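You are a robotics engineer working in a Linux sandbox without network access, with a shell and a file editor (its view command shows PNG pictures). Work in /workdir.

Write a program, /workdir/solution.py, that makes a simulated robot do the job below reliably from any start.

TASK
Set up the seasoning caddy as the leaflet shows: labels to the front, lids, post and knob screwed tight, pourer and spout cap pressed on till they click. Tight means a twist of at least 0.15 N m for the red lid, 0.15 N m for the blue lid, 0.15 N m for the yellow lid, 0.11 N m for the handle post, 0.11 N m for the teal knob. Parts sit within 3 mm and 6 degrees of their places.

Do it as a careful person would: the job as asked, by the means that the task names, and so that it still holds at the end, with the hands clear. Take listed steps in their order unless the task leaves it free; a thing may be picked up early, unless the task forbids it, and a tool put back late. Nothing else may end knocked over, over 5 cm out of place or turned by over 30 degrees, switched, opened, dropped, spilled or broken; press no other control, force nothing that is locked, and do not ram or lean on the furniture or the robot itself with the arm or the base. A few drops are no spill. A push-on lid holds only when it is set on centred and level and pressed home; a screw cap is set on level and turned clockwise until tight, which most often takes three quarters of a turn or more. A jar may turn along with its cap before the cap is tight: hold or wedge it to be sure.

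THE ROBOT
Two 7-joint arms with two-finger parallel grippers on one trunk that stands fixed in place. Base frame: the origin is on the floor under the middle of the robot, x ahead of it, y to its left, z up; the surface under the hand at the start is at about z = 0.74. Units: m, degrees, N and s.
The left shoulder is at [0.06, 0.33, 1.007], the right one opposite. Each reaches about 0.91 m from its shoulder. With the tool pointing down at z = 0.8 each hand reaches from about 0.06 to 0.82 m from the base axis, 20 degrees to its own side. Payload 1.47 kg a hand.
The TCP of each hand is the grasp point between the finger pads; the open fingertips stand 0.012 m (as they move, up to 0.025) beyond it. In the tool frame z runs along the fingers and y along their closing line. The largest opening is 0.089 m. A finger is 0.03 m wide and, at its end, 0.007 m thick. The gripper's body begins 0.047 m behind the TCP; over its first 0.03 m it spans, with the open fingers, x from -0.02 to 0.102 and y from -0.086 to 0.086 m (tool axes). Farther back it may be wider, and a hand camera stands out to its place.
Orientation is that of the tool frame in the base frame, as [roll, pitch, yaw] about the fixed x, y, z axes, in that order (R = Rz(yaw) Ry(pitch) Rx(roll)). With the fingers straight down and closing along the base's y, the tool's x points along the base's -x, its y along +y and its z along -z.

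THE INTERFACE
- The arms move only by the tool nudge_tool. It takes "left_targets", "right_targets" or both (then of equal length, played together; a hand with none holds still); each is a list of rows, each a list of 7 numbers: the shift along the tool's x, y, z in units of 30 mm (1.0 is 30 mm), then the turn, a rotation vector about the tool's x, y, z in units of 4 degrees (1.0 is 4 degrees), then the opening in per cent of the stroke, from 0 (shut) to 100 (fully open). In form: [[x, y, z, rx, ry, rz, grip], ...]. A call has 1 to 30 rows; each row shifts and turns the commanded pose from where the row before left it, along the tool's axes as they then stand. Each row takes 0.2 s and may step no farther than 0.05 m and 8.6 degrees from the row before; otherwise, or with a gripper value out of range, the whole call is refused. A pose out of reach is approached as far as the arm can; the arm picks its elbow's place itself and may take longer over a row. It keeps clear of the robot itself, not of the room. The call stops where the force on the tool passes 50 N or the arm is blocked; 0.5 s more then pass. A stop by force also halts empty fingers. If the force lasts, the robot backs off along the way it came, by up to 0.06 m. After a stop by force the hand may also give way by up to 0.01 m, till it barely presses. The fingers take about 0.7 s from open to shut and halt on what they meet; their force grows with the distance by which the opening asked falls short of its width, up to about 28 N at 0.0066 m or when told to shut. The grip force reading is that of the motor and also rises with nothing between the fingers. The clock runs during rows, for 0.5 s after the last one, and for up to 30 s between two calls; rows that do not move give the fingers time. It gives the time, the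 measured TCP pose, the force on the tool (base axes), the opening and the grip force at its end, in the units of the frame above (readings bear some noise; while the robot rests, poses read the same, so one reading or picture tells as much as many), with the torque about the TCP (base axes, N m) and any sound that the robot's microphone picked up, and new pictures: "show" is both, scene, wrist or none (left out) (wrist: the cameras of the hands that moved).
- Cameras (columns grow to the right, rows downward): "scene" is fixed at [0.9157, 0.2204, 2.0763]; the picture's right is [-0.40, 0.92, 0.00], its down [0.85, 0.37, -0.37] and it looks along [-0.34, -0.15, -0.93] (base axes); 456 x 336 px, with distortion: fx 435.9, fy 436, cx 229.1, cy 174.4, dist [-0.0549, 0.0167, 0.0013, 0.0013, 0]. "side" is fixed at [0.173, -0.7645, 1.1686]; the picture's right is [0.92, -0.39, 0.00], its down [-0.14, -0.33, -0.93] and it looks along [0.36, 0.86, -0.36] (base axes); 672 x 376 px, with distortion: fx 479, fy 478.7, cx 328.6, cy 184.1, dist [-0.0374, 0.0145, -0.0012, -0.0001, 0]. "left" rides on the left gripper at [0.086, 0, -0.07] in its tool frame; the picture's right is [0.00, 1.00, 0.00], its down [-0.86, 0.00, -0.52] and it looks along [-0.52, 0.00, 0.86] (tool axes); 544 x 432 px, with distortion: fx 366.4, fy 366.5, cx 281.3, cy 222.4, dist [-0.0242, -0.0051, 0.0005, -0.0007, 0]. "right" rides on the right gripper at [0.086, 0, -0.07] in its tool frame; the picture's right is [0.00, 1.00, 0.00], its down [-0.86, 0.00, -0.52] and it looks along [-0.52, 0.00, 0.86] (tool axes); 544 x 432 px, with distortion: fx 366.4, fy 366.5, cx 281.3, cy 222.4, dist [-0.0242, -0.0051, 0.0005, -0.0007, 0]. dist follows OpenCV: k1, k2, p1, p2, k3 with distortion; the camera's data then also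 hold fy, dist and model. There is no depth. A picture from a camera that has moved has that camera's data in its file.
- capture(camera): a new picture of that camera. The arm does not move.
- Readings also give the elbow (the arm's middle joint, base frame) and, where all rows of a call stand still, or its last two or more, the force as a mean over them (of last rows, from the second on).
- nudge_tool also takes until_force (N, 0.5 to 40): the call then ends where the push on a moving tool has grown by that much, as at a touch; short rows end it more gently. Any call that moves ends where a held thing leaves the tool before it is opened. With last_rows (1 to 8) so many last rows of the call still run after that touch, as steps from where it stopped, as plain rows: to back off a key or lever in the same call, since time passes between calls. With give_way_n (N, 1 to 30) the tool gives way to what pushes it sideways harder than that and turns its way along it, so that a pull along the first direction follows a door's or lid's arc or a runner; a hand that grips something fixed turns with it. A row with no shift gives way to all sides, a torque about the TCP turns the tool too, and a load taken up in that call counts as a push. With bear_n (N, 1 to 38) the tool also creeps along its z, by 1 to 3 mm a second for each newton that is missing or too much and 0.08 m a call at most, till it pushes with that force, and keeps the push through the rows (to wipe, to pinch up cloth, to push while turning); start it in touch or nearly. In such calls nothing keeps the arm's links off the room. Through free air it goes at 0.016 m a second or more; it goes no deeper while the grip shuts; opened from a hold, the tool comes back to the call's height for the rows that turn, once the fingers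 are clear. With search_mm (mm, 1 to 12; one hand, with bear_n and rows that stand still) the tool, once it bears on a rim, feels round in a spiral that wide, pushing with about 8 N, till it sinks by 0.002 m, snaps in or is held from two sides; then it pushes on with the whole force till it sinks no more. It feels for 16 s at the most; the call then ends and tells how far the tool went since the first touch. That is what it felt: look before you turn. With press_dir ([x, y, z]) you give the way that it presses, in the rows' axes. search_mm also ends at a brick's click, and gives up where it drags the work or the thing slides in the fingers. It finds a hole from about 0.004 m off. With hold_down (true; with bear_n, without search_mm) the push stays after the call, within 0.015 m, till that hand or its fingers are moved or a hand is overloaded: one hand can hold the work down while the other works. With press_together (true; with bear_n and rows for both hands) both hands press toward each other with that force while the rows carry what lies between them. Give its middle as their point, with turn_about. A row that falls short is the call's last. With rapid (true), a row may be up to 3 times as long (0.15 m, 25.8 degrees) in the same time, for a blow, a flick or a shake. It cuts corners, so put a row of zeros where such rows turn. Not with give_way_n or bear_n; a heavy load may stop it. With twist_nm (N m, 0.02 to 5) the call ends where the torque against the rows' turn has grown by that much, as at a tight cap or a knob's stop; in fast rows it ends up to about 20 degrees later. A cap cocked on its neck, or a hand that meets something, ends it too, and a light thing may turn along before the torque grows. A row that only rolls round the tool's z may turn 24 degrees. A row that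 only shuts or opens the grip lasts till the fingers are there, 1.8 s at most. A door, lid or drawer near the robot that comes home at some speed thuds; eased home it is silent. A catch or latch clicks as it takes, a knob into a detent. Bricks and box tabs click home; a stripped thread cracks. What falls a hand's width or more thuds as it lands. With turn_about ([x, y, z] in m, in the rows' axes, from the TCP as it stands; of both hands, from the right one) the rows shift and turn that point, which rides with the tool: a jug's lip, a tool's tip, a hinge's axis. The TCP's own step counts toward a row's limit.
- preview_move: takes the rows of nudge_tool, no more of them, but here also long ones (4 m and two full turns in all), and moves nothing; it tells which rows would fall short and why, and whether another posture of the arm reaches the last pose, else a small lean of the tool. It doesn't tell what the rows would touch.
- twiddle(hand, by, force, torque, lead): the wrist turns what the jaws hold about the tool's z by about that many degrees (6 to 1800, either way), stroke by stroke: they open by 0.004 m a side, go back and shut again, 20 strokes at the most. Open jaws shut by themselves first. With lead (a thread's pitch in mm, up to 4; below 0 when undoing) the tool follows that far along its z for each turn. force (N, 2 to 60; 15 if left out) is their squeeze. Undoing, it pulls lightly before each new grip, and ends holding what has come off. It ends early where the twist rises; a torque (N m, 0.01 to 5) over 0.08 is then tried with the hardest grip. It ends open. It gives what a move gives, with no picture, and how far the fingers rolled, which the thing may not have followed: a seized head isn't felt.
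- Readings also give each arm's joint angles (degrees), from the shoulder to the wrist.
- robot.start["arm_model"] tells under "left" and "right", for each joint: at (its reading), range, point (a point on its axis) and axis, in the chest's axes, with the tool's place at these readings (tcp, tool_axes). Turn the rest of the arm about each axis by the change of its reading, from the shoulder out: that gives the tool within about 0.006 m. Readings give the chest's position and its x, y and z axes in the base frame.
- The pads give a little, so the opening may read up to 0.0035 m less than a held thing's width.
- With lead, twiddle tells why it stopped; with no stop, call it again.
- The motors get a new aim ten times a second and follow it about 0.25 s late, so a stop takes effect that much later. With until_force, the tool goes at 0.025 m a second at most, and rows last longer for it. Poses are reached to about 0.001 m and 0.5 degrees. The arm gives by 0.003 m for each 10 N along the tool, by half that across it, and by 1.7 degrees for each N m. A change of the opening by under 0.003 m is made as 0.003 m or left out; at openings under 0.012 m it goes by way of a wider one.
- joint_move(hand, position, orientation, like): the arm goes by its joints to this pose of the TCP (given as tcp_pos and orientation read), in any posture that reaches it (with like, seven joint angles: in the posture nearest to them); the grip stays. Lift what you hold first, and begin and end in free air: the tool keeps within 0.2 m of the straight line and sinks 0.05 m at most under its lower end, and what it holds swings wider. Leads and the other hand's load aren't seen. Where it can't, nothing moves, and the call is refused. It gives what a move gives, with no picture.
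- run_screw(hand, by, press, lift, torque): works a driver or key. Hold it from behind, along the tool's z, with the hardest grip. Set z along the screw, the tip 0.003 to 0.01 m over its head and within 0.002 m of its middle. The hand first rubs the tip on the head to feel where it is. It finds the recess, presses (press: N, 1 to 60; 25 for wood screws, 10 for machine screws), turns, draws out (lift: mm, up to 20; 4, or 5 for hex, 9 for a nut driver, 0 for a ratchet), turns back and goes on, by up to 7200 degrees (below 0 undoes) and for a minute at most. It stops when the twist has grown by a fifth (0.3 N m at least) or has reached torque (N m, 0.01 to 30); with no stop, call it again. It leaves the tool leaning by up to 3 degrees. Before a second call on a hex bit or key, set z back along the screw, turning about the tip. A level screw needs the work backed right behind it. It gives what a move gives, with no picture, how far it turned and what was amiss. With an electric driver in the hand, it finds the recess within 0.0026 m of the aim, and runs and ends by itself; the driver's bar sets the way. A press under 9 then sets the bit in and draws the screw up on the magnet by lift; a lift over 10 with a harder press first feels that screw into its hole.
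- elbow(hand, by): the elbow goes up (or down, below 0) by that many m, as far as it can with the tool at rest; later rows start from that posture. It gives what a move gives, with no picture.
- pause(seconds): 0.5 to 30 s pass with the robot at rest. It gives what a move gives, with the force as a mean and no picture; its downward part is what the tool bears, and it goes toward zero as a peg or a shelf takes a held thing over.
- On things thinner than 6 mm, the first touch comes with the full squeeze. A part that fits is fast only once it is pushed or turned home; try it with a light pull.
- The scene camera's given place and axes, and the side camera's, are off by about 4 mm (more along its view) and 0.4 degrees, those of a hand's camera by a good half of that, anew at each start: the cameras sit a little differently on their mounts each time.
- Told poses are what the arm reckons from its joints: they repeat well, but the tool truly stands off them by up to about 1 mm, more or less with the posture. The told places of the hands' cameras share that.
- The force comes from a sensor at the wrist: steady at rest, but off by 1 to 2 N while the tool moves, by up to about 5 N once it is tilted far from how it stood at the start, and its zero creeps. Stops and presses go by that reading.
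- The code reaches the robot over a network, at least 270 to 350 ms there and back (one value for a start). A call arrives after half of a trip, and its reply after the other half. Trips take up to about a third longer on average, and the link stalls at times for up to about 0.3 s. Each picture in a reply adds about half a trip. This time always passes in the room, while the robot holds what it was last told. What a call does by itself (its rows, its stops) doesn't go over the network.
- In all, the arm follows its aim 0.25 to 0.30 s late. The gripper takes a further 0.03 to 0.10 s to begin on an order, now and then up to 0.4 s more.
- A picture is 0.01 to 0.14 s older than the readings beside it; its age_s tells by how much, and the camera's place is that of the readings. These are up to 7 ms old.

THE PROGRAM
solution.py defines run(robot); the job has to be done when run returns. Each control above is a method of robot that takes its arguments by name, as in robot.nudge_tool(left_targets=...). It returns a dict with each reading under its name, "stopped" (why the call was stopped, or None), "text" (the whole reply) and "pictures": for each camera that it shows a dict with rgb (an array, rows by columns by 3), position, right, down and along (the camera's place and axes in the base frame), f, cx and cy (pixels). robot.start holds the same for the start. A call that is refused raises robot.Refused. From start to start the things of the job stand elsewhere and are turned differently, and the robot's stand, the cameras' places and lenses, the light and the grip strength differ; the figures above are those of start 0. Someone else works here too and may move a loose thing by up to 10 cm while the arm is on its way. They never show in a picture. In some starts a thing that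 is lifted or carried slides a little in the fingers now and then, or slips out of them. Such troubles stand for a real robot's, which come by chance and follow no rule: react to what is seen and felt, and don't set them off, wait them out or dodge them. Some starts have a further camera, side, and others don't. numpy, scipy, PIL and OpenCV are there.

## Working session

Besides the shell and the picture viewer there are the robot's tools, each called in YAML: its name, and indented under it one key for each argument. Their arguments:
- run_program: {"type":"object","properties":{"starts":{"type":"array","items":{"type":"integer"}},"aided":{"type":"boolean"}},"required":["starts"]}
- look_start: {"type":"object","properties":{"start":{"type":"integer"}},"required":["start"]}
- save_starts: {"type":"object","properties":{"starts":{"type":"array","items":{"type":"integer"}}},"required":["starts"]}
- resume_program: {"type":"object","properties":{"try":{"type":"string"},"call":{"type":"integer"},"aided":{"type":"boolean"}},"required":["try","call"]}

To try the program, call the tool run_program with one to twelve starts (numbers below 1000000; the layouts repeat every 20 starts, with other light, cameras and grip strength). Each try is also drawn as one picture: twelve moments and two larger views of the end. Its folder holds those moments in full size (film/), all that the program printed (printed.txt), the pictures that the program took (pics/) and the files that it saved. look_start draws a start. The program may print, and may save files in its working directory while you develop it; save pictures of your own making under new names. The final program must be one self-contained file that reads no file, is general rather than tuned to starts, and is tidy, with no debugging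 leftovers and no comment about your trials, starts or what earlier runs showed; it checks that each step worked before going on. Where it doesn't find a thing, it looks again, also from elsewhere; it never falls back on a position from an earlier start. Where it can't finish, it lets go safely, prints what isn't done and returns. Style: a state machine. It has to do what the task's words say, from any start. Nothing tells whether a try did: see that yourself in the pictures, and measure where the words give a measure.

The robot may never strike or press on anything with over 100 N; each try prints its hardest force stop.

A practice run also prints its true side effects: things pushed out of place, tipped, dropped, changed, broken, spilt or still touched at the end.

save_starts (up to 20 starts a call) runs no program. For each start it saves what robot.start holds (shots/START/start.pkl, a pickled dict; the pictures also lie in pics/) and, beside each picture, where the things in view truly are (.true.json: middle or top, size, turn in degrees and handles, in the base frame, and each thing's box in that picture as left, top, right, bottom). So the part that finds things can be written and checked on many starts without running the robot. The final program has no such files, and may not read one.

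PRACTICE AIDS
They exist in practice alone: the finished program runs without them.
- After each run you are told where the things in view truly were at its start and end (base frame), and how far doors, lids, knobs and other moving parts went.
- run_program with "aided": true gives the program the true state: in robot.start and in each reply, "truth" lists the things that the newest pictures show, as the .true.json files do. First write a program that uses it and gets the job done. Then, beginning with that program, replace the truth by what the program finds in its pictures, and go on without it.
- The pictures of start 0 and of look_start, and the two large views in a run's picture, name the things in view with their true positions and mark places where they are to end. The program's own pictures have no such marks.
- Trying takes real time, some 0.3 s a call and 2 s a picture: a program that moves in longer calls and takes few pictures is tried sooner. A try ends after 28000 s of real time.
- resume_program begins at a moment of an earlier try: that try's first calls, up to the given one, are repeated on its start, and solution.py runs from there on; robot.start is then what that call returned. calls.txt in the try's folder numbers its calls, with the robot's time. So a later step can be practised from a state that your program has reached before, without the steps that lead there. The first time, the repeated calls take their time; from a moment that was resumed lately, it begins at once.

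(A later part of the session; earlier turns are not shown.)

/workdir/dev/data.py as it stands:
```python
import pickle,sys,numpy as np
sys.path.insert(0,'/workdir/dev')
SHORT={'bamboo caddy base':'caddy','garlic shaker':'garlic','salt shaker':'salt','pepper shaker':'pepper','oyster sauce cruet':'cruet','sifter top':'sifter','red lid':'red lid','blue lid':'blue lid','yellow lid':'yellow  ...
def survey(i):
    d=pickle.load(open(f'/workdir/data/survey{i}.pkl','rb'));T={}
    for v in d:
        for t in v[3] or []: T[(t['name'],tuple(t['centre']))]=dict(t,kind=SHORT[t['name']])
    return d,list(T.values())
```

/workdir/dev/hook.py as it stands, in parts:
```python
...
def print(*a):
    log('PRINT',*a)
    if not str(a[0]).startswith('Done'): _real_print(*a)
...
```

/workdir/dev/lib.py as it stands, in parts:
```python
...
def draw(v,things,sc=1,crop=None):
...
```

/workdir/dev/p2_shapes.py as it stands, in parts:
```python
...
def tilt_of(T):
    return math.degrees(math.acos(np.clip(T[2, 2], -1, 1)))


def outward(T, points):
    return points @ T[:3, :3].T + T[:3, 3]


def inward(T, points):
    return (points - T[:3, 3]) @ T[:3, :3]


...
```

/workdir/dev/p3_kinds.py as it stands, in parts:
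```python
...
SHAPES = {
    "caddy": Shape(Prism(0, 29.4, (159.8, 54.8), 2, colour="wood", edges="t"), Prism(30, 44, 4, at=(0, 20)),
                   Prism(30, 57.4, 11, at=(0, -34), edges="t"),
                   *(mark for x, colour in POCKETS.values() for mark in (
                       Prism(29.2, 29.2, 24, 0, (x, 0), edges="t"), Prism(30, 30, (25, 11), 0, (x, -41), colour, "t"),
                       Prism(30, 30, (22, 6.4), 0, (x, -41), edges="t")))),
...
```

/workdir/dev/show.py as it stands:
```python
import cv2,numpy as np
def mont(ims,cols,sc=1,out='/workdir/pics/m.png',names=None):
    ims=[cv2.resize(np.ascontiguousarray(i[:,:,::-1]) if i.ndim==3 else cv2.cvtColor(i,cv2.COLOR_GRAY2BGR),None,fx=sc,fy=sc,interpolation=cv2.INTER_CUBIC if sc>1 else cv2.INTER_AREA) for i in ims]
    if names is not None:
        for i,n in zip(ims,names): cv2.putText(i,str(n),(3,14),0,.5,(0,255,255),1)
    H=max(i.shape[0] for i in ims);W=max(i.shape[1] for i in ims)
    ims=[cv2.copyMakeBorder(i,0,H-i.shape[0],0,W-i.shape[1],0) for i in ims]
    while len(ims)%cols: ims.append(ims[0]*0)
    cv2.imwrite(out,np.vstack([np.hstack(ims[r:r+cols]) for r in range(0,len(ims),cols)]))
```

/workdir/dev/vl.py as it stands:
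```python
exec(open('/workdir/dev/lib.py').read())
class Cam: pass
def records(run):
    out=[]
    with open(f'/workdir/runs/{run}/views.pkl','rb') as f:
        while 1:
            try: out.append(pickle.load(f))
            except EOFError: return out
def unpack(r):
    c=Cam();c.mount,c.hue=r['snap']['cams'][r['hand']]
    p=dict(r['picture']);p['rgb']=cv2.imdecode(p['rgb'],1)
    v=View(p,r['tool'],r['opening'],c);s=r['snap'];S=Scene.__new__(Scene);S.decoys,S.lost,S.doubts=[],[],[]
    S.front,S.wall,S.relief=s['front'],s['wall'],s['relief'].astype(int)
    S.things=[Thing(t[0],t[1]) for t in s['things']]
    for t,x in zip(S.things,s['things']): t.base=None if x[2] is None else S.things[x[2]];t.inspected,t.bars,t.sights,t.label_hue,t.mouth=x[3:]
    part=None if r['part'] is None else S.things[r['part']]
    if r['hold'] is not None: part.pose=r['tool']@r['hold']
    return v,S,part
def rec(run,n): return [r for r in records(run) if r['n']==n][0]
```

```bash
cd /workdir && cat dev/lib.py && cat > dev/holds.py <<'E'
import sys
exec(open('/workdir/dev/vl.py').read())
np.set_printoptions(suppress=True,linewidth=200)
for run in sys.argv[1:]:
    print(run)
    for r in records(run):
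        if r['hold'] is None or r['part'] is None: continue
        k=r['snap']['things'][r['part']][0]
        P=r['tool']@r['hold'];mid=outward(P,SHAPES[k].middle)
        c=[x for x in r['truth'] if x['kind']==k]
        if not c: print(r['n'],r['state'],k,'unseen');continue
        x=min(c,key=lambda x:np.linalg.norm(mid-x['centre']))
        print(r['n'],r['state'],k,'true mid in tool',np.round(inward(r['tool'],np.array(x['centre']))*1e3,1),'believed',np.round(inward(r['tool'],mid)*1e3,1),'tilt',x['tilt'],'tool tilt %.0f'%(180-tilt_of(r['tool'])),'op %.1f'%(r['opening']*1e3))
E
export OMP_NUM_THREADS=1 OPENBLAS_NUM_THREADS=1; python3 dev/holds.py 023_start0 023_start4 023_start12 023_start5 | cut -c1-150 | awk '{k=$3; if (k!=p || ++n<4) print; if (k!=p) n=0; p=k}'
```

```text
import glob,sys,os
sys.path.insert(0,'/workdir/dev')
for f in sorted(glob.glob('/workdir/dev/p[0-9]_*.py')): exec(compile(open(f).read(),f,'exec'))
from data import *
from show import mont
np.set_printoptions(precision=2,suppress=True,linewidth=170)
def toolof(st,h): return pose(st[h+'_tcp_pos'],Rotation.from_euler('xyz',st[h+'_orientation'],degrees=True).as_matrix())
class TT:
    def __init__(s,kind,T): s.kind=s.name=kind;s.shape=SHAPES[kind];s.pose=T
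def true_things(T):
    out=[]
    for t in T:
        c=np.array(t['centre'])
        if t['tilt']>45: P=pose(c,turn(UP,t['yaw'])@turn([0,1,0],90.))@pose([0,0,-t['size'][2]/2])
        else: P=standing([c[0],c[1],t['foot_top_z'][0]],t['yaw'])
        out.append(TT(t['kind'],P));out[-1].t=t
    return out
NOM=pose([.086,0,-.07],Rotation.from_matrix(np.array([[0,1,0],[-.8557,0,-.5175],[-.5175,0,.8557]]).T).as_matrix())
def told(p): return pose(p['position'],Rotation.from_matrix(np.array([p['right'],p['down'],p['along']]).T).as_matrix())
def load_views(i):
    d,T=survey(i);V=[]
    for h in HANDS[::-1]:
        c=[Camera(p,toolof(st,h)) for g,p,st,_ in d if g==h][0];W=c.calibrate([View(p,toolof(st,h),st[h+'_opening'],c) for g,p,st,_ in d if g==h])
        for v in W: v.hand=h
        V+=W
    return V,true_things(T)
def fit_thing(t,V,TH,free,T=None):
    oth=[x for x in TH if x is not t]
    return fit(lambda T:outlines(t.shape,T,V,oth),t.pose if T is None else T,free)
def draw(v,things,sc=1,crop=None):
    im=cv2.resize(np.clip(v.image,0,255).astype(np.uint8),None,fx=sc,fy=sc,interpolation=cv2.INTER_CUBIC)
    for t in things:
      for o in outlines(t.shape,t.pose,[v],[x for x in things if x is not t]):
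        for u in (o.uv+.5)*sc-.5: cv2.circle(im,(int(round(u[0])),int(round(u[1]))),0 if sc<3 else 1,(255,0,255),-1)
    if crop is not None:
        c=v.project(outward(crop[0].pose,crop[0].shape.middle))*sc
        im=cv2.getRectSubPix(im,(crop[1],crop[1]),(float(c[0]),float(c[1])))
    return im
023_start0
66 grasp salt true mid in tool [ 0.3  0.4 21.5] believed [ 0.5  0.  21.9] tilt 0 tool tilt 0 op 46.0
70 seat salt true mid in tool [ 1.4 -0.6 21.8] believed [ 0.1  0.  21.8] tilt 0 tool tilt 0 op 46.0
88 grasp garlic true mid in tool [-1.1  0.5 21.3] believed [-0.6  0.  21.9] tilt 0 tool tilt 0 op 46.0
92 seat garlic true mid in tool [-1.1  0.1 21.3] believed [-1.8 -0.  21.9] tilt 1 tool tilt 1 op 46.0
110 grasp cruet true mid in tool [-0.6 -0.1 19.7] believed [-0.4  0.  20.1] tilt 0 tool tilt 10 op 47.1
115 seat cruet true mid in tool [-0.4  0.2 20.1] believed [-0.2  0.  19.7] tilt 0 tool tilt 10 op 47.1
137 grasp pepper true mid in tool [-1.7  0.4 21.5] believed [ 0.2  0.  22.1] tilt 0 tool tilt 0 op 46.0
142 seat pepper true mid in tool [-1.4 -0.1 21.6] believed [-1.4  0.  22.6] tilt 0 tool tilt 0 op 46.0
163 grasp sifter true mid in tool [-1.4 -0.2 26.9] believed [-0.1 -0.1 26.9] tilt 0 tool tilt 0 op 35.2
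167 seat sifter true mid in tool [-1.2 -0.3 27.2] believed [-0.  -0.1 27. ] tilt 0 tool tilt 0 op 35.2
214 grasp sifter true mid in tool [-1.3  0.2 26.1] believed [-0.6 -0.  26.3] tilt 0 tool tilt 0 op 34.7
219 seat sifter true mid in tool [-1.8 -0.2 25.8] believed [-0.6 -0.  26.7] tilt 0 tool tilt 1 op 34.7
023_start4
67 grasp pepper true mid in tool [ 0.3  0.3 20.9] believed [-0.   0.  21.3] tilt 0 tool tilt 0 op 46.1
71 seat pepper true mid in tool [-0.1 -0.2 20.8] believed [-0.4  0.  20.3] tilt 0 tool tilt 0 op 46.1
87 grasp cruet true mid in tool [-2.2  0.  16.9] believed [-0.3 -0.  17.2] tilt 0 tool tilt 1 op 48.4
91 seat cruet true mid in tool [-2.4 -0.4 17.2] believed [-5.7 -0.  23.4] tilt 1 tool tilt 1 op 48.0
95 seat cruet true mid in tool [-2.7 -0.3 17. ] believed [-2.   0.  22.4] tilt 4 tool tilt 5 op 48.0
99 seat cruet true mid in tool [-2.6 -0.2 16.9] believed [-2.2  0.  22.6] tilt 6 tool tilt 4 op 46.3
134 grasp salt true mid in tool [-0.5  0.4 21.6] believed [ 0.5  0.  22. ] tilt 0 tool tilt 0 op 46.1
139 set_down salt true mid in tool [ 0.1  0.4 28. ] believed [-0.6  0.  22.8] tilt 0 tool tilt 0 op 46.1
154 grasp garlic true mid in tool [-0.2  0.3 21.6] believed [ 0.5 -0.  21.7] tilt 0 tool tilt 0 op 46.3
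158 seat garlic true mid in tool [-0.4 -0.3 21.2] believed [-0.9 -0.  21.8] tilt 0 tool tilt 0 op 46.3
174 grasp salt true mid in tool [-0.5 -0.4 21.1] believed [-0.9 -0.1 21. ] tilt 0 tool tilt 0 op 46.1
179 seat salt true mid in tool [ 0.2  0.1 20.9] believed [-0.8 -0.1 20.7] tilt 1 tool tilt 1 op 46.1
195 grasp sifter true mid in tool [-1.6  0.3 25.2] believed [-0.3  0.  25.9] tilt 0 tool tilt 0 op 34.9
199 seat sifter true mid in tool [-1.6  0.2 26.1] believed [-0.   0.  25.9] tilt 0 tool tilt 0 op 34.9
219 grasp sifter true mid in tool [-1.8  0.5 26.4] believed [-0.1 -0.  27.2] tilt 0 tool tilt 0 op 35.1
223 seat sifter true mid in tool [-0.9  0.2 26.5] believed [-1.9 -0.  29.2] tilt 3 tool tilt 3 op 35.1
023_start12
66 grasp salt true mid in tool [-0.4  0.7 21.7] believed [ 0.4  0.  21.6] tilt 0 tool tilt 0 op 46.4
70 seat salt true mid in tool [ 0.2  0.4 20.9] believed [-0.8  0.  21.3] tilt 0 tool tilt 0 op 46.4
74 seat salt true mid in tool [-0.   0.1 21.1] believed [-0.9  0.  22.2] tilt 0 tool tilt 0 op 46.4
81 seat salt true mid in tool [-0.  -0.4 21. ] believed [-0.8  0.  22.1] tilt 0 tool tilt 0 op 46.0
152 grasp pepper true mid in tool [-0.6  0.2 21.6] believed [-0.2 -0.1 21.7] tilt 0 tool tilt 0 op 46.8
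156 seat pepper true mid in tool [-1.7 -0.5 21.9] believed [-1.3 -0.1 21.5] tilt 0 tool tilt 0 op 46.4
197 grasp cruet true mid in tool [-0.3  0.1 16.9] believed [ 0.1 -0.  17.2] tilt 0 tool tilt 0 op 46.8
201 seat cruet true mid in tool [-1.2 -0.1 17.1] believed [-0.9 -0.  16.4] tilt 0 tool tilt 0 op 46.8
224 grasp garlic true mid in tool [-0.  -0.1 20.8] believed [ 0.2 -0.  21.6] tilt 0 tool tilt 0 op 46.4
228 seat garlic true mid in tool [ 0.  0. 21.] believed [-0.8 -0.  21.3] tilt 0 tool tilt 0 op 46.4
232 seat garlic true mid in tool [-0.  -0.1 20.9] believed [-0.8 -0.  21.3] tilt 0 tool tilt 1 op 46.4
239 seat garlic true mid in tool [-0.7 -0.5 21.4] believed [-0.6 -0.  21.2] tilt 0 tool tilt 0 op 46.0
276 grasp sifter true mid in tool [-1.4  0.5 25.4] believed [-0.   0.1 26. ] tilt 0 tool tilt 0 op 34.3
281 seat sifter true mid in tool [-1.7 -0.  25.4] believed [-2.8  0.1 29.2] tilt 5 tool tilt 5 op 34.3
301 grasp sifter true mid in tool [-0.6 -0.5 25.2] believed [ 0.9 -0.  25.5] tilt 0 tool tilt 10 op 35.2
305 seat sifter true mid in tool [-0.1 -0.2 25.2] believed [-5.1 -0.  29.9] tilt 0 tool tilt 10 op 35.2
354 grasp red lid true mid in tool [-1.5 -0.4 16.7] believed [-0.3  0.  17.4] tilt 0 tool tilt 0 op 43.7
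358 seat red lid true mid in tool [-0.9 -0.1 16.8] believed [-1.4 -0.  18.6] tilt 0 tool tilt 0 op 43.7
379 grasp yellow lid true mid in tool [-1.1  0.  16.8] believed [ 0.4 -0.  17.3] tilt 0 tool tilt 0 op 43.9
383 seat yellow lid true mid in tool [-1.2 -0.3 16.6] believed [-1.2 -0.  18.4] tilt 0 tool tilt 0 op 43.9
417 grasp blue lid true mid in tool [-1.3  0.  16.8] believed [ 0.  -0.  17.2] tilt 0 tool tilt 0 op 43.9
421 seat blue lid true mid in tool [-0.8  0.7 16.4] believed [-1.  -0.  18.2] tilt 0 tool tilt 0 op 43.9
425 seat blue lid true mid in tool [-1.4  0.6 16.7] believed [-1.1  0.  18.4] tilt 0 tool tilt 0 op 43.9
432 seat blue lid true mid in tool [-1.3 -0.1 16.3] believed [-0.9  0.  18.2] tilt 0 tool tilt 0 op 43.9
486 grasp pourer true mid in tool [-0.9 -0.3 10.7] believed [-0.3 -0.  10.5] tilt 0 tool tilt 0 op 31.2
490 seat pourer true mid in tool [-1.2  0.5 10. ] believed [ 4.9 -0.   4.3] tilt 5 tool tilt 5 op 31.2
495 seat pourer true mid in tool [-1.8 -0.  10. ] believed [5.  0.  4.2] tilt 7 tool tilt 6 op 31.2
502 seat pourer true mid in tool [-0.9 -0.1 10.6] believed [4.8 0.  4.3] tilt 7 tool tilt 5 op 31.2
023_start5
68 grasp pepper true mid in tool [ 0.5 -0.3 21.9] believed [ 0.3  0.  22.3] tilt 0 tool tilt 0 op 45.9
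72 seat pepper true mid in tool [ 0.4 -0.3 21.9] believed [-0.5  0.  22.6] tilt 0 tool tilt 1 op 45.9
88 grasp salt true mid in tool [ 0.   0.  21.6] believed [ 0.  -0.  21.5] tilt 0 tool tilt 0 op 45.9
92 seat salt true mid in tool [-0.7  0.  21.8] believed [-0.9  0.  21.8] tilt 0 tool tilt 0 op 45.9
110 grasp garlic true mid in tool [-1.1  0.4 21.2] believed [-0.4 -0.  21.5] tilt 0 tool tilt 0 op 45.9
114 seat garlic true mid in tool [-0.9 -0.2 21.1] believed [-1.5 -0.  21.9] tilt 0 tool tilt 0 op 45.9
131 grasp cruet true mid in tool [-1.9 -0.3 16.8] believed [ 0.   0.  16.7] tilt 0 tool tilt 0 op 47.9
135 seat cruet true mid in tool [-1.9  0.5 16.6] believed [-2.4  0.  21.4] tilt 3 tool tilt 4 op 47.9
139 seat cruet true mid in tool [-2.2  0.3 17.2] believed [-2.2  0.  21.5] tilt 5 tool tilt 4 op 45.9
146 seat cruet true mid in tool [-2.7 -0.1 17.1] believed [-3.1  0.   7.1] tilt 1 tool tilt 2 op 45.9
179 grasp sifter true mid in tool [-1.2  0.5 26.6] believed [ 0.3  0.  26.6] tilt 0 tool tilt 0 op 35.4
183 seat sifter true mid in tool [-0.9 -0.1 26.1] believed [-5.2  0.  30.7] tilt 1 tool tilt 1 op 35.4
187 seat sifter true mid in tool [-0.9  0.3 26.6] believed [-5.3  0.  30.8] tilt 2 tool tilt 1 op 35.4
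194 seat sifter true mid in tool [-0.7  0.6 26.7] believed [-0.5  0.  27.6] tilt 4 tool tilt 1 op 35.4
280 grasp yellow lid true mid in tool [ 0.1 -0.3 16.9] believed [ 0.7  0.  17.2] tilt 0 tool tilt 0 op 43.5
284 seat yellow lid true mid in tool [-0.1 -0.4 16.9] believed [ 0.1  0.  17.2] tilt 0 tool tilt 0 op 43.5
305 grasp blue lid true mid in tool [-1.5  0.3 18.1] believed [ 0.2  0.  17.8] tilt 0 tool tilt 0 op 43.2
309 seat blue lid true mid in tool [-0.8  0.1 17.5] believed [-0.4  0.  18. ] tilt 0 tool tilt 0 op 43.2
332 grasp red lid true mid in tool [-0.3 -0.2 16.8] believed [ 0.6  0.  17.4] tilt 0 tool tilt 0 op 43.9
337 seat red lid true mid in tool [-0.4 -0.  16.8] believed [-0.1  0.  17.5] tilt 0 tool tilt 0 op 43.9
369 grasp pourer true mid in tool [-0.8 -0.2 11. ] believed [-0.4  0.  10.5] tilt 0 tool tilt 0 op 31.6
373 seat pourer true mid in tool [-1.1  0.3 10.4] believed [-2.   0.  12.9] tilt 2 tool tilt 2 op 31.6
411 grasp cap true mid in tool [ 0.2  0.1 19.1] believed [ 0.8 -0.1 18.7] tilt 0 tool tilt 0 op 17.7
415 seat cap true mid in tool [ 0.5  0.3 18.8] believed [-1.8 -0.1 21.8] tilt 3 tool tilt 3 op 17.7
454 grasp post true mid in tool [-9.1  0.1 44.6] believed [-8.   0.3 44.7] tilt 0 tool tilt 10 op 24.8
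459 set_down post true mid in tool [-8.8  0.6 44.3] believed [-7.8  0.3 44.2] tilt 0 tool tilt 10 op 24.8
474 grasp post true mid in tool [-1.1 -0.  43.9] believed [-0.1 -0.  44.1] tilt 0 tool tilt 0 op 24.8
478 seat post true mid in tool [-1.5 -0.4 43.7] believed [-0.2 -0.  43.6] tilt 0 tool tilt 0 op 24.8
516 grasp knob true mid in tool [ 0.8 -0.5 11.5] believed [ 0.6  0.1 11.4] tilt 0 tool tilt 0 op 41.5
521 seat knob true mid in tool [ 1.2  0.3 10.8] believed [-0.6  0.1 13.2] tilt 3 tool tilt 3 op 41.5
554 grasp knob true mid in tool [ 0.9 -0.2 11.5] believed [-0.1 -0.   5.4] tilt 4 tool tilt 1 op 40.5
559 seat knob true mid in tool [ 1.3  0.5 12.2] believed [-1.3 -0.  14. ] tilt 4 tool tilt 8 op 40.5
616 grasp spoon true mid in tool [-1.9  0.2 58. ] believed [-1.2 -0.  58.1] tilt 0 tool tilt 0 op 27.5
620 seat spoon true mid in tool [-2.1  0.  58.3] believed [-0.4 -0.  57.7] tilt 0 tool tilt 0 op 27.5
624 seat spoon true mid in tool [-1.6  0.4 57.9] believed [ 5.  -0.  55.1] tilt 2 tool tilt 2 op 27.5
629 seat spoon true mid in tool [ 2.1  2.8 56.1] believed [ 5.  -0.  55.1] tilt 5 tool tilt 2 op 27.5
```

```bash
cd /workdir && cut -c1-175 runs/023_start12/log.txt | grep -v -E " (choose|inspect|plan|carry|recover) " | tail -n +151 | grep -v -E "refit (sifter|caddy|red|blue|yellow).* 0\.[5-9][0-9] shown" | head -150
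```

```text
 265    535 PRINT Done: garlic on the caddy.
 265    535 approach sifter left tilt 0 yaw -60 q [ -2.   5.   7. 141.  -1.  34. -55.]
 273    551     nudge_tool {'until_force': 4.0}  [] z 0.7740 op 0.0524 F [0. 0. 0.] Mz -0.01
 273    551 grasp sifter left
 276    555     hold off 5.8 x -3.5 z 37.3 err [-0.3  1.4 -3.8] tilt 5.5/0.0 dyaw -0.0
 279    562     MISS [ 0.7 -1.2 -0.1]
 280    563 seat sifter left tilt 5 yaw -52 q [ 10.   3.  11. 126.   3.  47. -33.]
 281    565     hold off 0.4 x -3.2 z 37.2 err [-0.4  0.2 -3.7] tilt 0.3/5.0 dyaw 0.0
 281    565     refit garlic 0.53 shown 0.42 moved [ 0.6 -0.6] err [ 0.7 -0.2 -0.3] tilt 0.0/0.0 dyaw 0.7
 283    570     nudge_tool {'until_force': 5} stopped in row 14 (left hand): the force on the tool changed by as muc [] z 0.8638 op 0.0343 F [0. 0. 1.] Mz -0.03
 285    573 check sifter left
 286    574     refit garlic 0.48 shown 0.04 moved [0.4 0.5] err [ 1.1  0.3 -0.3] tilt 0.0/0.0 dyaw 1.5
 286    574     check sifter 0.49 [ 0.8 -1.   0. ] err [ 2.1 -1.7  0.2] tilt 0.0/0.0 dyaw 0.0
 286    574 PRINT Done: sifter on the garlic.
 286    574 approach sifter right tilt 10 yaw 30 q [ 24. -19.   4. 164.   1.  46.  -4.]
 289    582     MISS [ 0.8  0.3 -0.9]
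 298    598     nudge_tool {'until_force': 4.0}  [] z 0.7732 op 0.0520 F [-1. -1. -0.] Mz 0.03
 298    598 grasp sifter right
 301    602     hold off 7.5 x -3.5 z 37.9 err [-4.3 -3.  -3.9] tilt 0.1/0.0 dyaw -0.0
 304    608 seat sifter right tilt 10 yaw 8 q [25. 30.  8. 85.  0. 74. 24.]
 305    609     hold off 0.1 x -3.6 z 38.1 err [-5.7 -1.  -3.9] tilt 0.4/0.0 dyaw -0.0
 305    609     refit pepper 0.46 shown 0.51 moved [0.  1.4] err [ 0.5 -0.3 -0.3] tilt 0.0/0.0 dyaw 1.0
 307    614     nudge_tool {'until_force': 5} stopped in row 13 (right hand): the force on the tool changed by as mu [] z 0.8695 op 0.0352 F [-2. -0.  0.] Mz 0.02
 308    616     nudge_tool {'bear_n': 7}  [] z 0.8694 op 0.0352 F [-3. -2.  9.] Mz 0.00
 309    633     nudge_tool {'bear_n': 10, 'search_mm': 6}  [] z 0.8645 op 0.0352 F [-3.  1.  6.] Mz -0.04
 311    636     MISS [-0.2 -2.5 -4.5]
 312    637 check sifter right
 313    638     refit pepper 0.38 shown 0.04 moved [-1.9 -0.5] err [-1.4  0.3 -0.3] tilt 0.0/0.0 dyaw 0.7
 313    638     check sifter 0.62 [-2.5 -0.3 -3.3] err [-2.8 -0.2 -3.1] tilt 0.0/0.0 dyaw 0.0
 313    638 PRINT Done: sifter on the pepper.
 313    638 approach sifter left tilt 10 yaw -60 q [  93.   27. -112.  159.   26.   36. -103.]
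 317    650     MISS [-0.7 -0.9  0.4]
 327    669     nudge_tool {'until_force': 4.0}  [] z 0.7735 op 0.0524 F [0. 0. 0.] Mz 0.00
 327    669     MISS [-0.7 -0.3  1.1]
 327    669 grasp sifter left
 330    674     hold off 9.1 x -4.3 z 39.5 err [-3.4  6.1 -5. ] tilt 0.1/0.0 dyaw -0.0
 334    687 seat sifter left tilt 10 yaw -22 q [26. 22.  2. 98.  0. 71.  6.]
 335    688     hold off 0.4 x -4.1 z 39.2 err [-5.   2.2 -5.4] tilt 0.1/0.0 dyaw -0.0
 335    688     refit salt 0.44 shown 0.51 moved [ 1.2 -0.1] err [ 1.6  0.  -0.3] tilt 0.0/0.0 dyaw -1.3
 337    693     nudge_tool {'until_force': 5} stopped in row 14 (left hand): the force on the tool changed by as muc [] z 0.8689 op 0.0352 F [ 0. -0.  0.] Mz 0.01
 338    695     nudge_tool {'bear_n': 7}  [] z 0.8689 op 0.0352 F [-0.  1.  8.] Mz 0.02
 339    696     hold off 0.1 x -4.2 z 39.2 err [-5.6  2.6 -4.9] tilt 0.2/0.0 dyaw -0.0
 341    699     MISS [-0.1  0.2 -4.4]
 342    700 check sifter left
 343    701     refit salt 0.43 shown 0.04 moved [-0.8  0.2] err [ 0.8  0.2 -0.3] tilt 0.0/0.0 dyaw -1.6
 343    701     check sifter 0.40 [-0.1 -0.1 -6.3] err [ -1.3   1.2 -11.1] tilt 0.0/35.0 dyaw -0.0
 343    701 PRINT Done: sifter on the salt.
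 343    701 approach red lid left tilt 0 yaw -90 q [ 44.  16.   1. 124.  -0.  40. -45.]
 347    708     refit pourer 0.39 shown 0.50 moved [ 1.  -4.1] err [ 1.9 -2.4  0. ] tilt 0.0/0.0 dyaw 0.0
 351    718     nudge_tool {'until_force': 4.0}  [] z 0.7683 op 0.0616 F [1. 0. 0.] Mz 0.02
 351    718 grasp red lid left
 354    723     hold off 1.6 x -1.4 z 29.8 err [-0.4 -0.1 -1.9] tilt 0.0/0.0 dyaw -0.0
 357    728 seat red lid left tilt 0 yaw -81 q [ 10.   6.  12. 121.  -2.  54. -58.]
 358    729     hold off 0.1 x -1.4 z 29.9 err [-0.2  0.6 -1.8] tilt 0.1/0.0 dyaw -0.0
 358    729     refit garlic 0.58 shown 0.04 moved [-0.5  0.1] err [ 0.4  0.2 -0.3] tilt 0.0/0.0 dyaw 0.3
 360    736     nudge_tool {'until_force': 5} stopped in row 18 (left hand): the force on the tool changed by as muc [] z 0.8580 op 0.0437 F [0. 0. 0.] Mz 0.02
 360    736 screw red lid left
 361    785     twiddle {'by': 1080} the twist at the wrist rose to the torque asked for ['fingers rolled: 538.0'] z 0.8545 op 0.0648 F [ 0.  0. -0.] Mz 0.00
 361    785 tighten red lid left
 367    795 check red lid left
 368    796     refit garlic 0.34 shown 0.03 moved [-1.6  0.5] err [-0.2 -0.3 -0.3] tilt 0.0/0.0 dyaw -3.7
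 368    796     check red lid 0.69 [ 0.7  0.3 -1.7] err [ 0.5 -0.  -1.4] tilt 0.0/0.0 dyaw -0.0
 368    796 PRINT Done: red lid on the garlic.
 368    796 approach yellow lid left tilt 0 yaw -60 q [ 34.  -0.  -1. 146.  -0.  34. -27.]
 376    814     nudge_tool {'until_force': 4.0}  [] z 0.7683 op 0.0616 F [ 0.  0. -0.] Mz 0.00
 376    814 grasp yellow lid left
 379    819     hold off 1.9 x -1.2 z 29.7 err [-0.   0.2 -1.6] tilt 0.4/0.0 dyaw -0.0
 382    824 seat yellow lid left tilt 0 yaw -111 q [ 33.  26.   5.  93.  -2.  62. -72.]
 383    826     hold off 0.1 x -1.3 z 29.7 err [-0.2  0.3 -1.8] tilt 0.2/0.0 dyaw 0.0
 383    826     refit pepper 0.21 shown 0.04 moved [0. 0.] err [-2.9  0.1 -0.3] tilt 0.0/0.0 dyaw 0.6
 385    832     nudge_tool {'until_force': 5} stopped in row 18 (left hand): the force on the tool changed by as muc [] z 0.8582 op 0.0439 F [ 3.  0. -0.] Mz -0.01
 385    832 screw yellow lid left
 386    882     twiddle {'by': 1080} the twist at the wrist rose to the torque asked for ['fingers rolled: 554.0'] z 0.8555 op 0.0655 F [ 0.  0. -0.] Mz -0.01
 386    882 tighten yellow lid left
 405    911 check yellow lid left
 406    912     refit pepper 0.28 shown 0.03 moved [0. 0.] err [-1.9  0.1 -0.3] tilt 0.0/0.0 dyaw 2.6
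 406    912     check yellow lid 0.41 [ 1.2 -0.3 -1.7] err [-0.6 -0.3 -1.5] tilt 0.0/0.0 dyaw 0.0
 406    912 PRINT Done: yellow lid on the pepper.
 406    912 approach blue lid left tilt 0 yaw -60 q [ 50.   1.   1. 145.  -0.  34.  -9.]
 414    930     nudge_tool {'until_force': 4.0}  [] z 0.7683 op 0.0616 F [0. 0. 0.] Mz -0.01
 414    930 grasp blue lid left
 417    935     hold off 1.4 x -0.9 z 29.5 err [ 0.2 -0.3 -1.4] tilt 0.0/0.0 dyaw 0.0
 420    940 seat blue lid left tilt 0 yaw -54 q [ 23.  13.   5. 112.  -2.  56. -24.]
 421    941     hold off 0.2 x -1.1 z 29.6 err [ 0.4  0.6 -2. ] tilt 0.1/0.0 dyaw 0.0
 421    941     refit salt 0.48 shown 0.04 moved [ 0.6 -1.5] err [ 1.1 -1.  -0.3] tilt 0.0/0.0 dyaw 1.2
 423    947     nudge_tool {'until_force': 5} stopped in row 16 (left hand): the force on the tool changed by as muc [] z 0.8643 op 0.0439 F [0. 0. 1.] Mz -0.02
 424    948     nudge_tool {'bear_n': 7}  [] z 0.8638 op 0.0439 F [-1.  1.  8.] Mz -0.02
 425    950     hold off 0.3 x -0.8 z 29.4 err [ 0.9 -0.  -1.5] tilt 0.4/0.0 dyaw 0.0
 425    950 PRINT Trouble in 'seat': the blue lid doesn't go into the salt
 427    953     MISS [-0.7  0.  -4.4]
 431    959 seat blue lid left tilt 0 yaw -51 q [ 23.  13.   6. 112.  -2.  56. -21.]
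 432    960     hold off 0.3 x -1.0 z 29.6 err [ 0.1 -0.2 -2. ] tilt 0.1/0.0 dyaw 0.0
 432    960     refit salt 0.51 shown 0.04 moved [0.1 0. ] err [ 1.4 -1.2 -0.3] tilt 0.0/0.0 dyaw 1.3
 434    966     nudge_tool {'until_force': 5} stopped in row 16 (left hand): the force on the tool changed by as muc [] z 0.8635 op 0.0439 F [0. 0. 1.] Mz -0.02
 435    967     nudge_tool {'bear_n': 7}  [] z 0.8633 op 0.0439 F [-4.  2.  9.] Mz -0.03
 436    968     hold off 0.2 x -0.9 z 29.4 err [-0.1  0.1 -2. ] tilt 0.3/0.0 dyaw -0.0
 436    968 PRINT Trouble in 'seat': the blue lid doesn't go into the salt
 438    972     MISS [-0.4 -0.7 -4. ]
 442    978 seat blue lid left tilt 0 yaw -51 q [ 23.  13.   5. 112.  -1.  56. -21.]
 443    978     hold off 0.1 x -0.9 z 29.5 err [ 0.  -0.1 -1.3] tilt 0.0/0.0 dyaw 0.0
 443    978     refit salt 0.50 shown 0.04 moved [ 0.  -0.1] err [ 1.4 -1.  -0.3] tilt 0.0/0.0 dyaw 1.3
 445    984     nudge_tool {'until_force': 5} stopped in row 17 (left hand): the force on the tool changed by as muc [] z 0.8628 op 0.0439 F [ 1. -0.  1.] Mz -0.01
 446    986     nudge_tool {'bear_n': 7}  [] z 0.8624 op 0.0439 F [-2.  2.  7.] Mz -0.03
 447    987     hold off 0.2 x -1.1 z 29.6 err [ 0.5  0.3 -2.1] tilt 0.1/0.0 dyaw 0.0
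 447    987 screw blue lid left
 448   1037     twiddle {'by': 1080} the twist at the wrist rose to the torque asked for ['fingers rolled: 559.0'] z 0.8551 op 0.0653 F [ 0.  0. -0.] Mz -0.01
 448   1037 tighten blue lid left
 471   1072 check blue lid left
 472   1073     refit salt 0.41 shown 0.02 moved [-0.3  0.2] err [ 2.1 -1.9 -0.3] tilt 0.0/0.0 dyaw 1.1
 472   1073     check blue lid 0.66 [-0.9  1.4 -1.5] err [ 1.3 -0.5 -1.3] tilt 0.0/0.0 dyaw 0.0
 472   1073 PRINT Done: blue lid on the salt.
 472   1073 approach pourer right tilt 0 yaw 60 q [ 31.   2.   6. 139.  -0.  38. -22.]
 479   1087     refit pourer 0.71 shown 0.46 moved [-0.4  1.1] err [0.  0.3 0. ] tilt 0.0/0.0 dyaw 0.0
 481   1091     refit caddy 0.00 shown 0.14 moved [0. 0.] err [ 0.6  0.5 -0.3] tilt 0.0/0.0 dyaw -0.1
 481   1091     refit pourer 0.56 shown 0.43 moved [0.2 0. ] err [0.2 0.4 0. ] tilt 0.0/0.0 dyaw 0.0
 481   1091     refit pourer 0.57 shown 0.43 moved [0. 0.] err [0.2 0.4 0. ] tilt 0.0/0.0 dyaw 0.0
 483   1096     nudge_tool {'until_force': 4.0}  [] z 0.7693 op 0.0496 F [-1.  0. -0.] Mz 0.05
 483   1096 grasp pourer right
 486   1102     hold off 9.4 x 3.1 z 23.3 err [3.1 4.8 6.4] tilt 5.2/0.0 dyaw -0.0
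 489   1108 seat pourer right tilt 5 yaw 38 q [ 23.  11.   3. 114.   1.  50. -12.]
 490   1109     hold off 0.2 x 3.3 z 23.1 err [4.2 3.8 6.4] tilt 0.1/5.0 dyaw -0.0
 490   1109     refit cruet 0.42 shown 0.10 moved [-0.1  0.3] err [-0.4  0.1 -0.3] tilt 0.0/0.0 dyaw -1.4
 492   1113     nudge_tool {'until_force': 5} stopped in row 8 (right hand): the force on the tool changed by as muc [] z 0.8902 op 0.0312 F [-1.  1. -0.] Mz 0.02
 493   1115     nudge_tool {'bear_n': 7}  [] z 0.8903 op 0.0312 F [-4. -1.  9.] Mz 0.04
 494   1132     nudge_tool {'bear_n': 10, 'search_mm': 6}  [] z 0.8901 op 0.0312 F [0. 2. 7.] Mz 0.00
 495   1133     hold off 0.3 x 3.1 z 23.2 err [4.8 3.4 6.3] tilt 0.7/7.0 dyaw 0.0
 495   1133 PRINT Trouble in 'seat': the pourer doesn't go into the cruet
 497   1137     MISS [-2.  -1.2 -6.9]
 501   1143 seat pourer right tilt 5 yaw 37 q [ 17.  11.  10. 114.  -1.  50. -10.]
 502   1144     hold off 0.5 x 3.3 z 22.9 err [4.3 3.  7.1] tilt 0.2/7.0 dyaw 0.0
 502   1144     refit cruet 0.41 shown 0.10 moved [-0.9 -1.2] err [-1.3 -0.2 -0.3] tilt 0.0/0.0 dyaw -1.9
 504   1148     nudge_tool {'until_force': 5} stopped in row 7 (right hand): the force on the tool changed by as muc [] z 0.8902 op 0.0312 F [-2.  1.  0.] Mz 0.03
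 505   1149     nudge_tool {'bear_n': 7}  [] z 0.8893 op 0.0312 F [-2.  0.  8.] Mz 0.03
 506   1152     nudge_tool {'bear_n': 10, 'search_mm': 6} stopped in row 3 (right hand): it sank and bears again, or is held fro [] z 0.8819 op 0.0312 F [-1.  1.  1.] Mz 0.03
 507   1153     hold off 2.5 x 4.6 z 21.8 err [4.6 3.6 7.6] tilt 2.5/9.0 dyaw -0.0
 507   1153 PRINT Trouble in 'seat': the pourer doesn't go into the cruet
 512   1161 seat pourer right tilt 2 yaw 36 q [ 23.  13.   4. 111.  -1.  55.  -9.]
 513   1162     hold off 0.3 x 4.3 z 22.0 err [4.9 4.3 7.6] tilt 0.3/6.0 dyaw 0.0
 513   1162     refit cruet 0.47 shown 0.11 moved [0.1 0.3] err [-1.3  0.2 -0.3] tilt 0.0/0.0 dyaw -1.0
 515   1166     nudge_tool {'until_force': 5} stopped in row 8 (right hand): the force on the tool changed by as muc [] z 0.8897 op 0.0312 F [-1.  1. -0.] Mz 0.04
 516   1168     nudge_tool {'bear_n': 7}  [] z 0.8896 op 0.0312 F [-2. -0.  9.] Mz 0.03
 517   1181     nudge_tool {'bear_n': 10, 'search_mm': 6} stopped in row 3 (right hand): it sank and bears again, or is held fro [] z 0.8813 op 0.0312 F [-2.  0.  1.] Mz 0.04
 518   1182     hold off 0.2 x 4.2 z 22.0 err [4.7 4.5 7.3] tilt 1.4/6.0 dyaw -0.0
 518   1182 PRINT Trouble in 'seat': the pourer doesn't go into the cruet
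 523   1191 seat pourer right tilt 1 yaw 37 q [ 19.  13.   8. 110.  -2.  55.  -9.]
 524   1192     hold off 0.1 x 4.2 z 22.1 err [4.8 3.8 7. ] tilt 0.5/7.0 dyaw -0.0
 524   1192     refit cruet 0.49 shown 0.11 moved [-0.1  0.1] err [-1.4 -0.7 -0.3] tilt 0.0/0.0 dyaw -1.3
 526   1196     nudge_tool {'until_force': 5} stopped in row 8 (right hand): the force on the tool changed by as muc [] z 0.8899 op 0.0312 F [-1.  0. -0.] Mz 0.04
 527   1198     nudge_tool {'bear_n': 7}  [] z 0.8898 op 0.0312 F [-2. -1.  8.] Mz 0.02
 528   1211     nudge_tool {'bear_n': 10, 'search_mm': 6} stopped in row 3 (right hand): it sank and bears again, or is held fro [] z 0.8818 op 0.0312 F [-1.  0.  1.] Mz 0.04
```

```bash
cd /workdir && grep -h -E "check sifter [0-9]" runs/023_start*/log.txt | cut -c1-150; cat dev/show.py; cat > /tmp/a.py <<'E'
exec(open('/workdir/dev/vl.py').read())
ims=[]
for run in ['023_start0','023_start4','023_start5','023_start12']:
    for r in records(run):
        if r['state']=='check' and r['part'] is not None and r['snap']['things'][r['part']][0]=='sifter':
            v,S,p=unpack(r);print(run,r['n'])
            ims.append(draw(v,[],2,(p,300)))
mont(ims,4)
E
python3 /tmp/a.py
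```

```text
 172    348     check sifter 0.00 [0. 0. 0.] err [-0.1  0.2  0.1] tilt 0.0/0.0 dyaw -0.0
 224    452     check sifter 0.58 [0.7 1.2 0.8] err [0.9 1.6 1. ] tilt 0.0/0.0 dyaw -0.0
 286    574     check sifter 0.49 [ 0.8 -1.   0. ] err [ 2.1 -1.7  0.2] tilt 0.0/0.0 dyaw 0.0
 313    638     check sifter 0.62 [-2.5 -0.3 -3.3] err [-2.8 -0.2 -3.1] tilt 0.0/0.0 dyaw 0.0
 343    701     check sifter 0.40 [-0.1 -0.1 -6.3] err [ -1.3   1.2 -11.1] tilt 0.0/35.0 dyaw -0.0
 204    423     check sifter 0.64 [-0.7 -2.2  1.4] err [-0.8 -2.4  1.6] tilt 0.0/0.0 dyaw 0.0
 228    470     check sifter 0.00 [0. 0. 0.] err [-1.1  0.   0.1] tilt 0.0/0.0 dyaw 0.0
 199    405     check sifter 0.76 [-1.7 -1.3  1.8] err [-2.6 -1.3  1.9] tilt 0.0/0.0 dyaw -0.0
 225    460     check sifter 0.53 [-0.   0.2 -0.1] err [-0.3  0.3  0.1] tilt 0.0/0.0 dyaw -0.0
 269    545     check sifter 0.51 [0.5 0.2 0.9] err [-1.   1.2  1.1] tilt 0.0/0.0 dyaw 0.0
import cv2,numpy as np
def mont(ims,cols,sc=1,out='/workdir/pics/m.png',names=None):
    ims=[cv2.resize(np.ascontiguousarray(i[:,:,::-1]) if i.ndim==3 else cv2.cvtColor(i,cv2.COLOR_GRAY2BGR),None,fx=sc,fy=sc,interpolation=cv2.INTER_CUBIC if sc>1 else cv2.INTER_AREA) for i in ims]
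    if names is not None:
        for i,n in zip(ims,names): cv2.putText(i,str(n),(3,14),0,.5,(0,255,255),1)
    H=max(i.shape[0] for i in ims);W=max(i.shape[1] for i in ims)
    ims=[cv2.copyMakeBorder(i,0,H-i.shape[0],0,W-i.shape[1],0) for i in ims]
    while len(ims)%cols: ims.append(ims[0]*0)
    cv2.imwrite(out,np.vstack([np.hstack(ims[r:r+cols]) for r in range(0,len(ims),cols)]))
023_start0 172
023_start0 224
023_start4 204
023_start4 228
023_start5 199
023_start5 225
023_start5 269
023_start12 286
023_start12 313
023_start12 343
```

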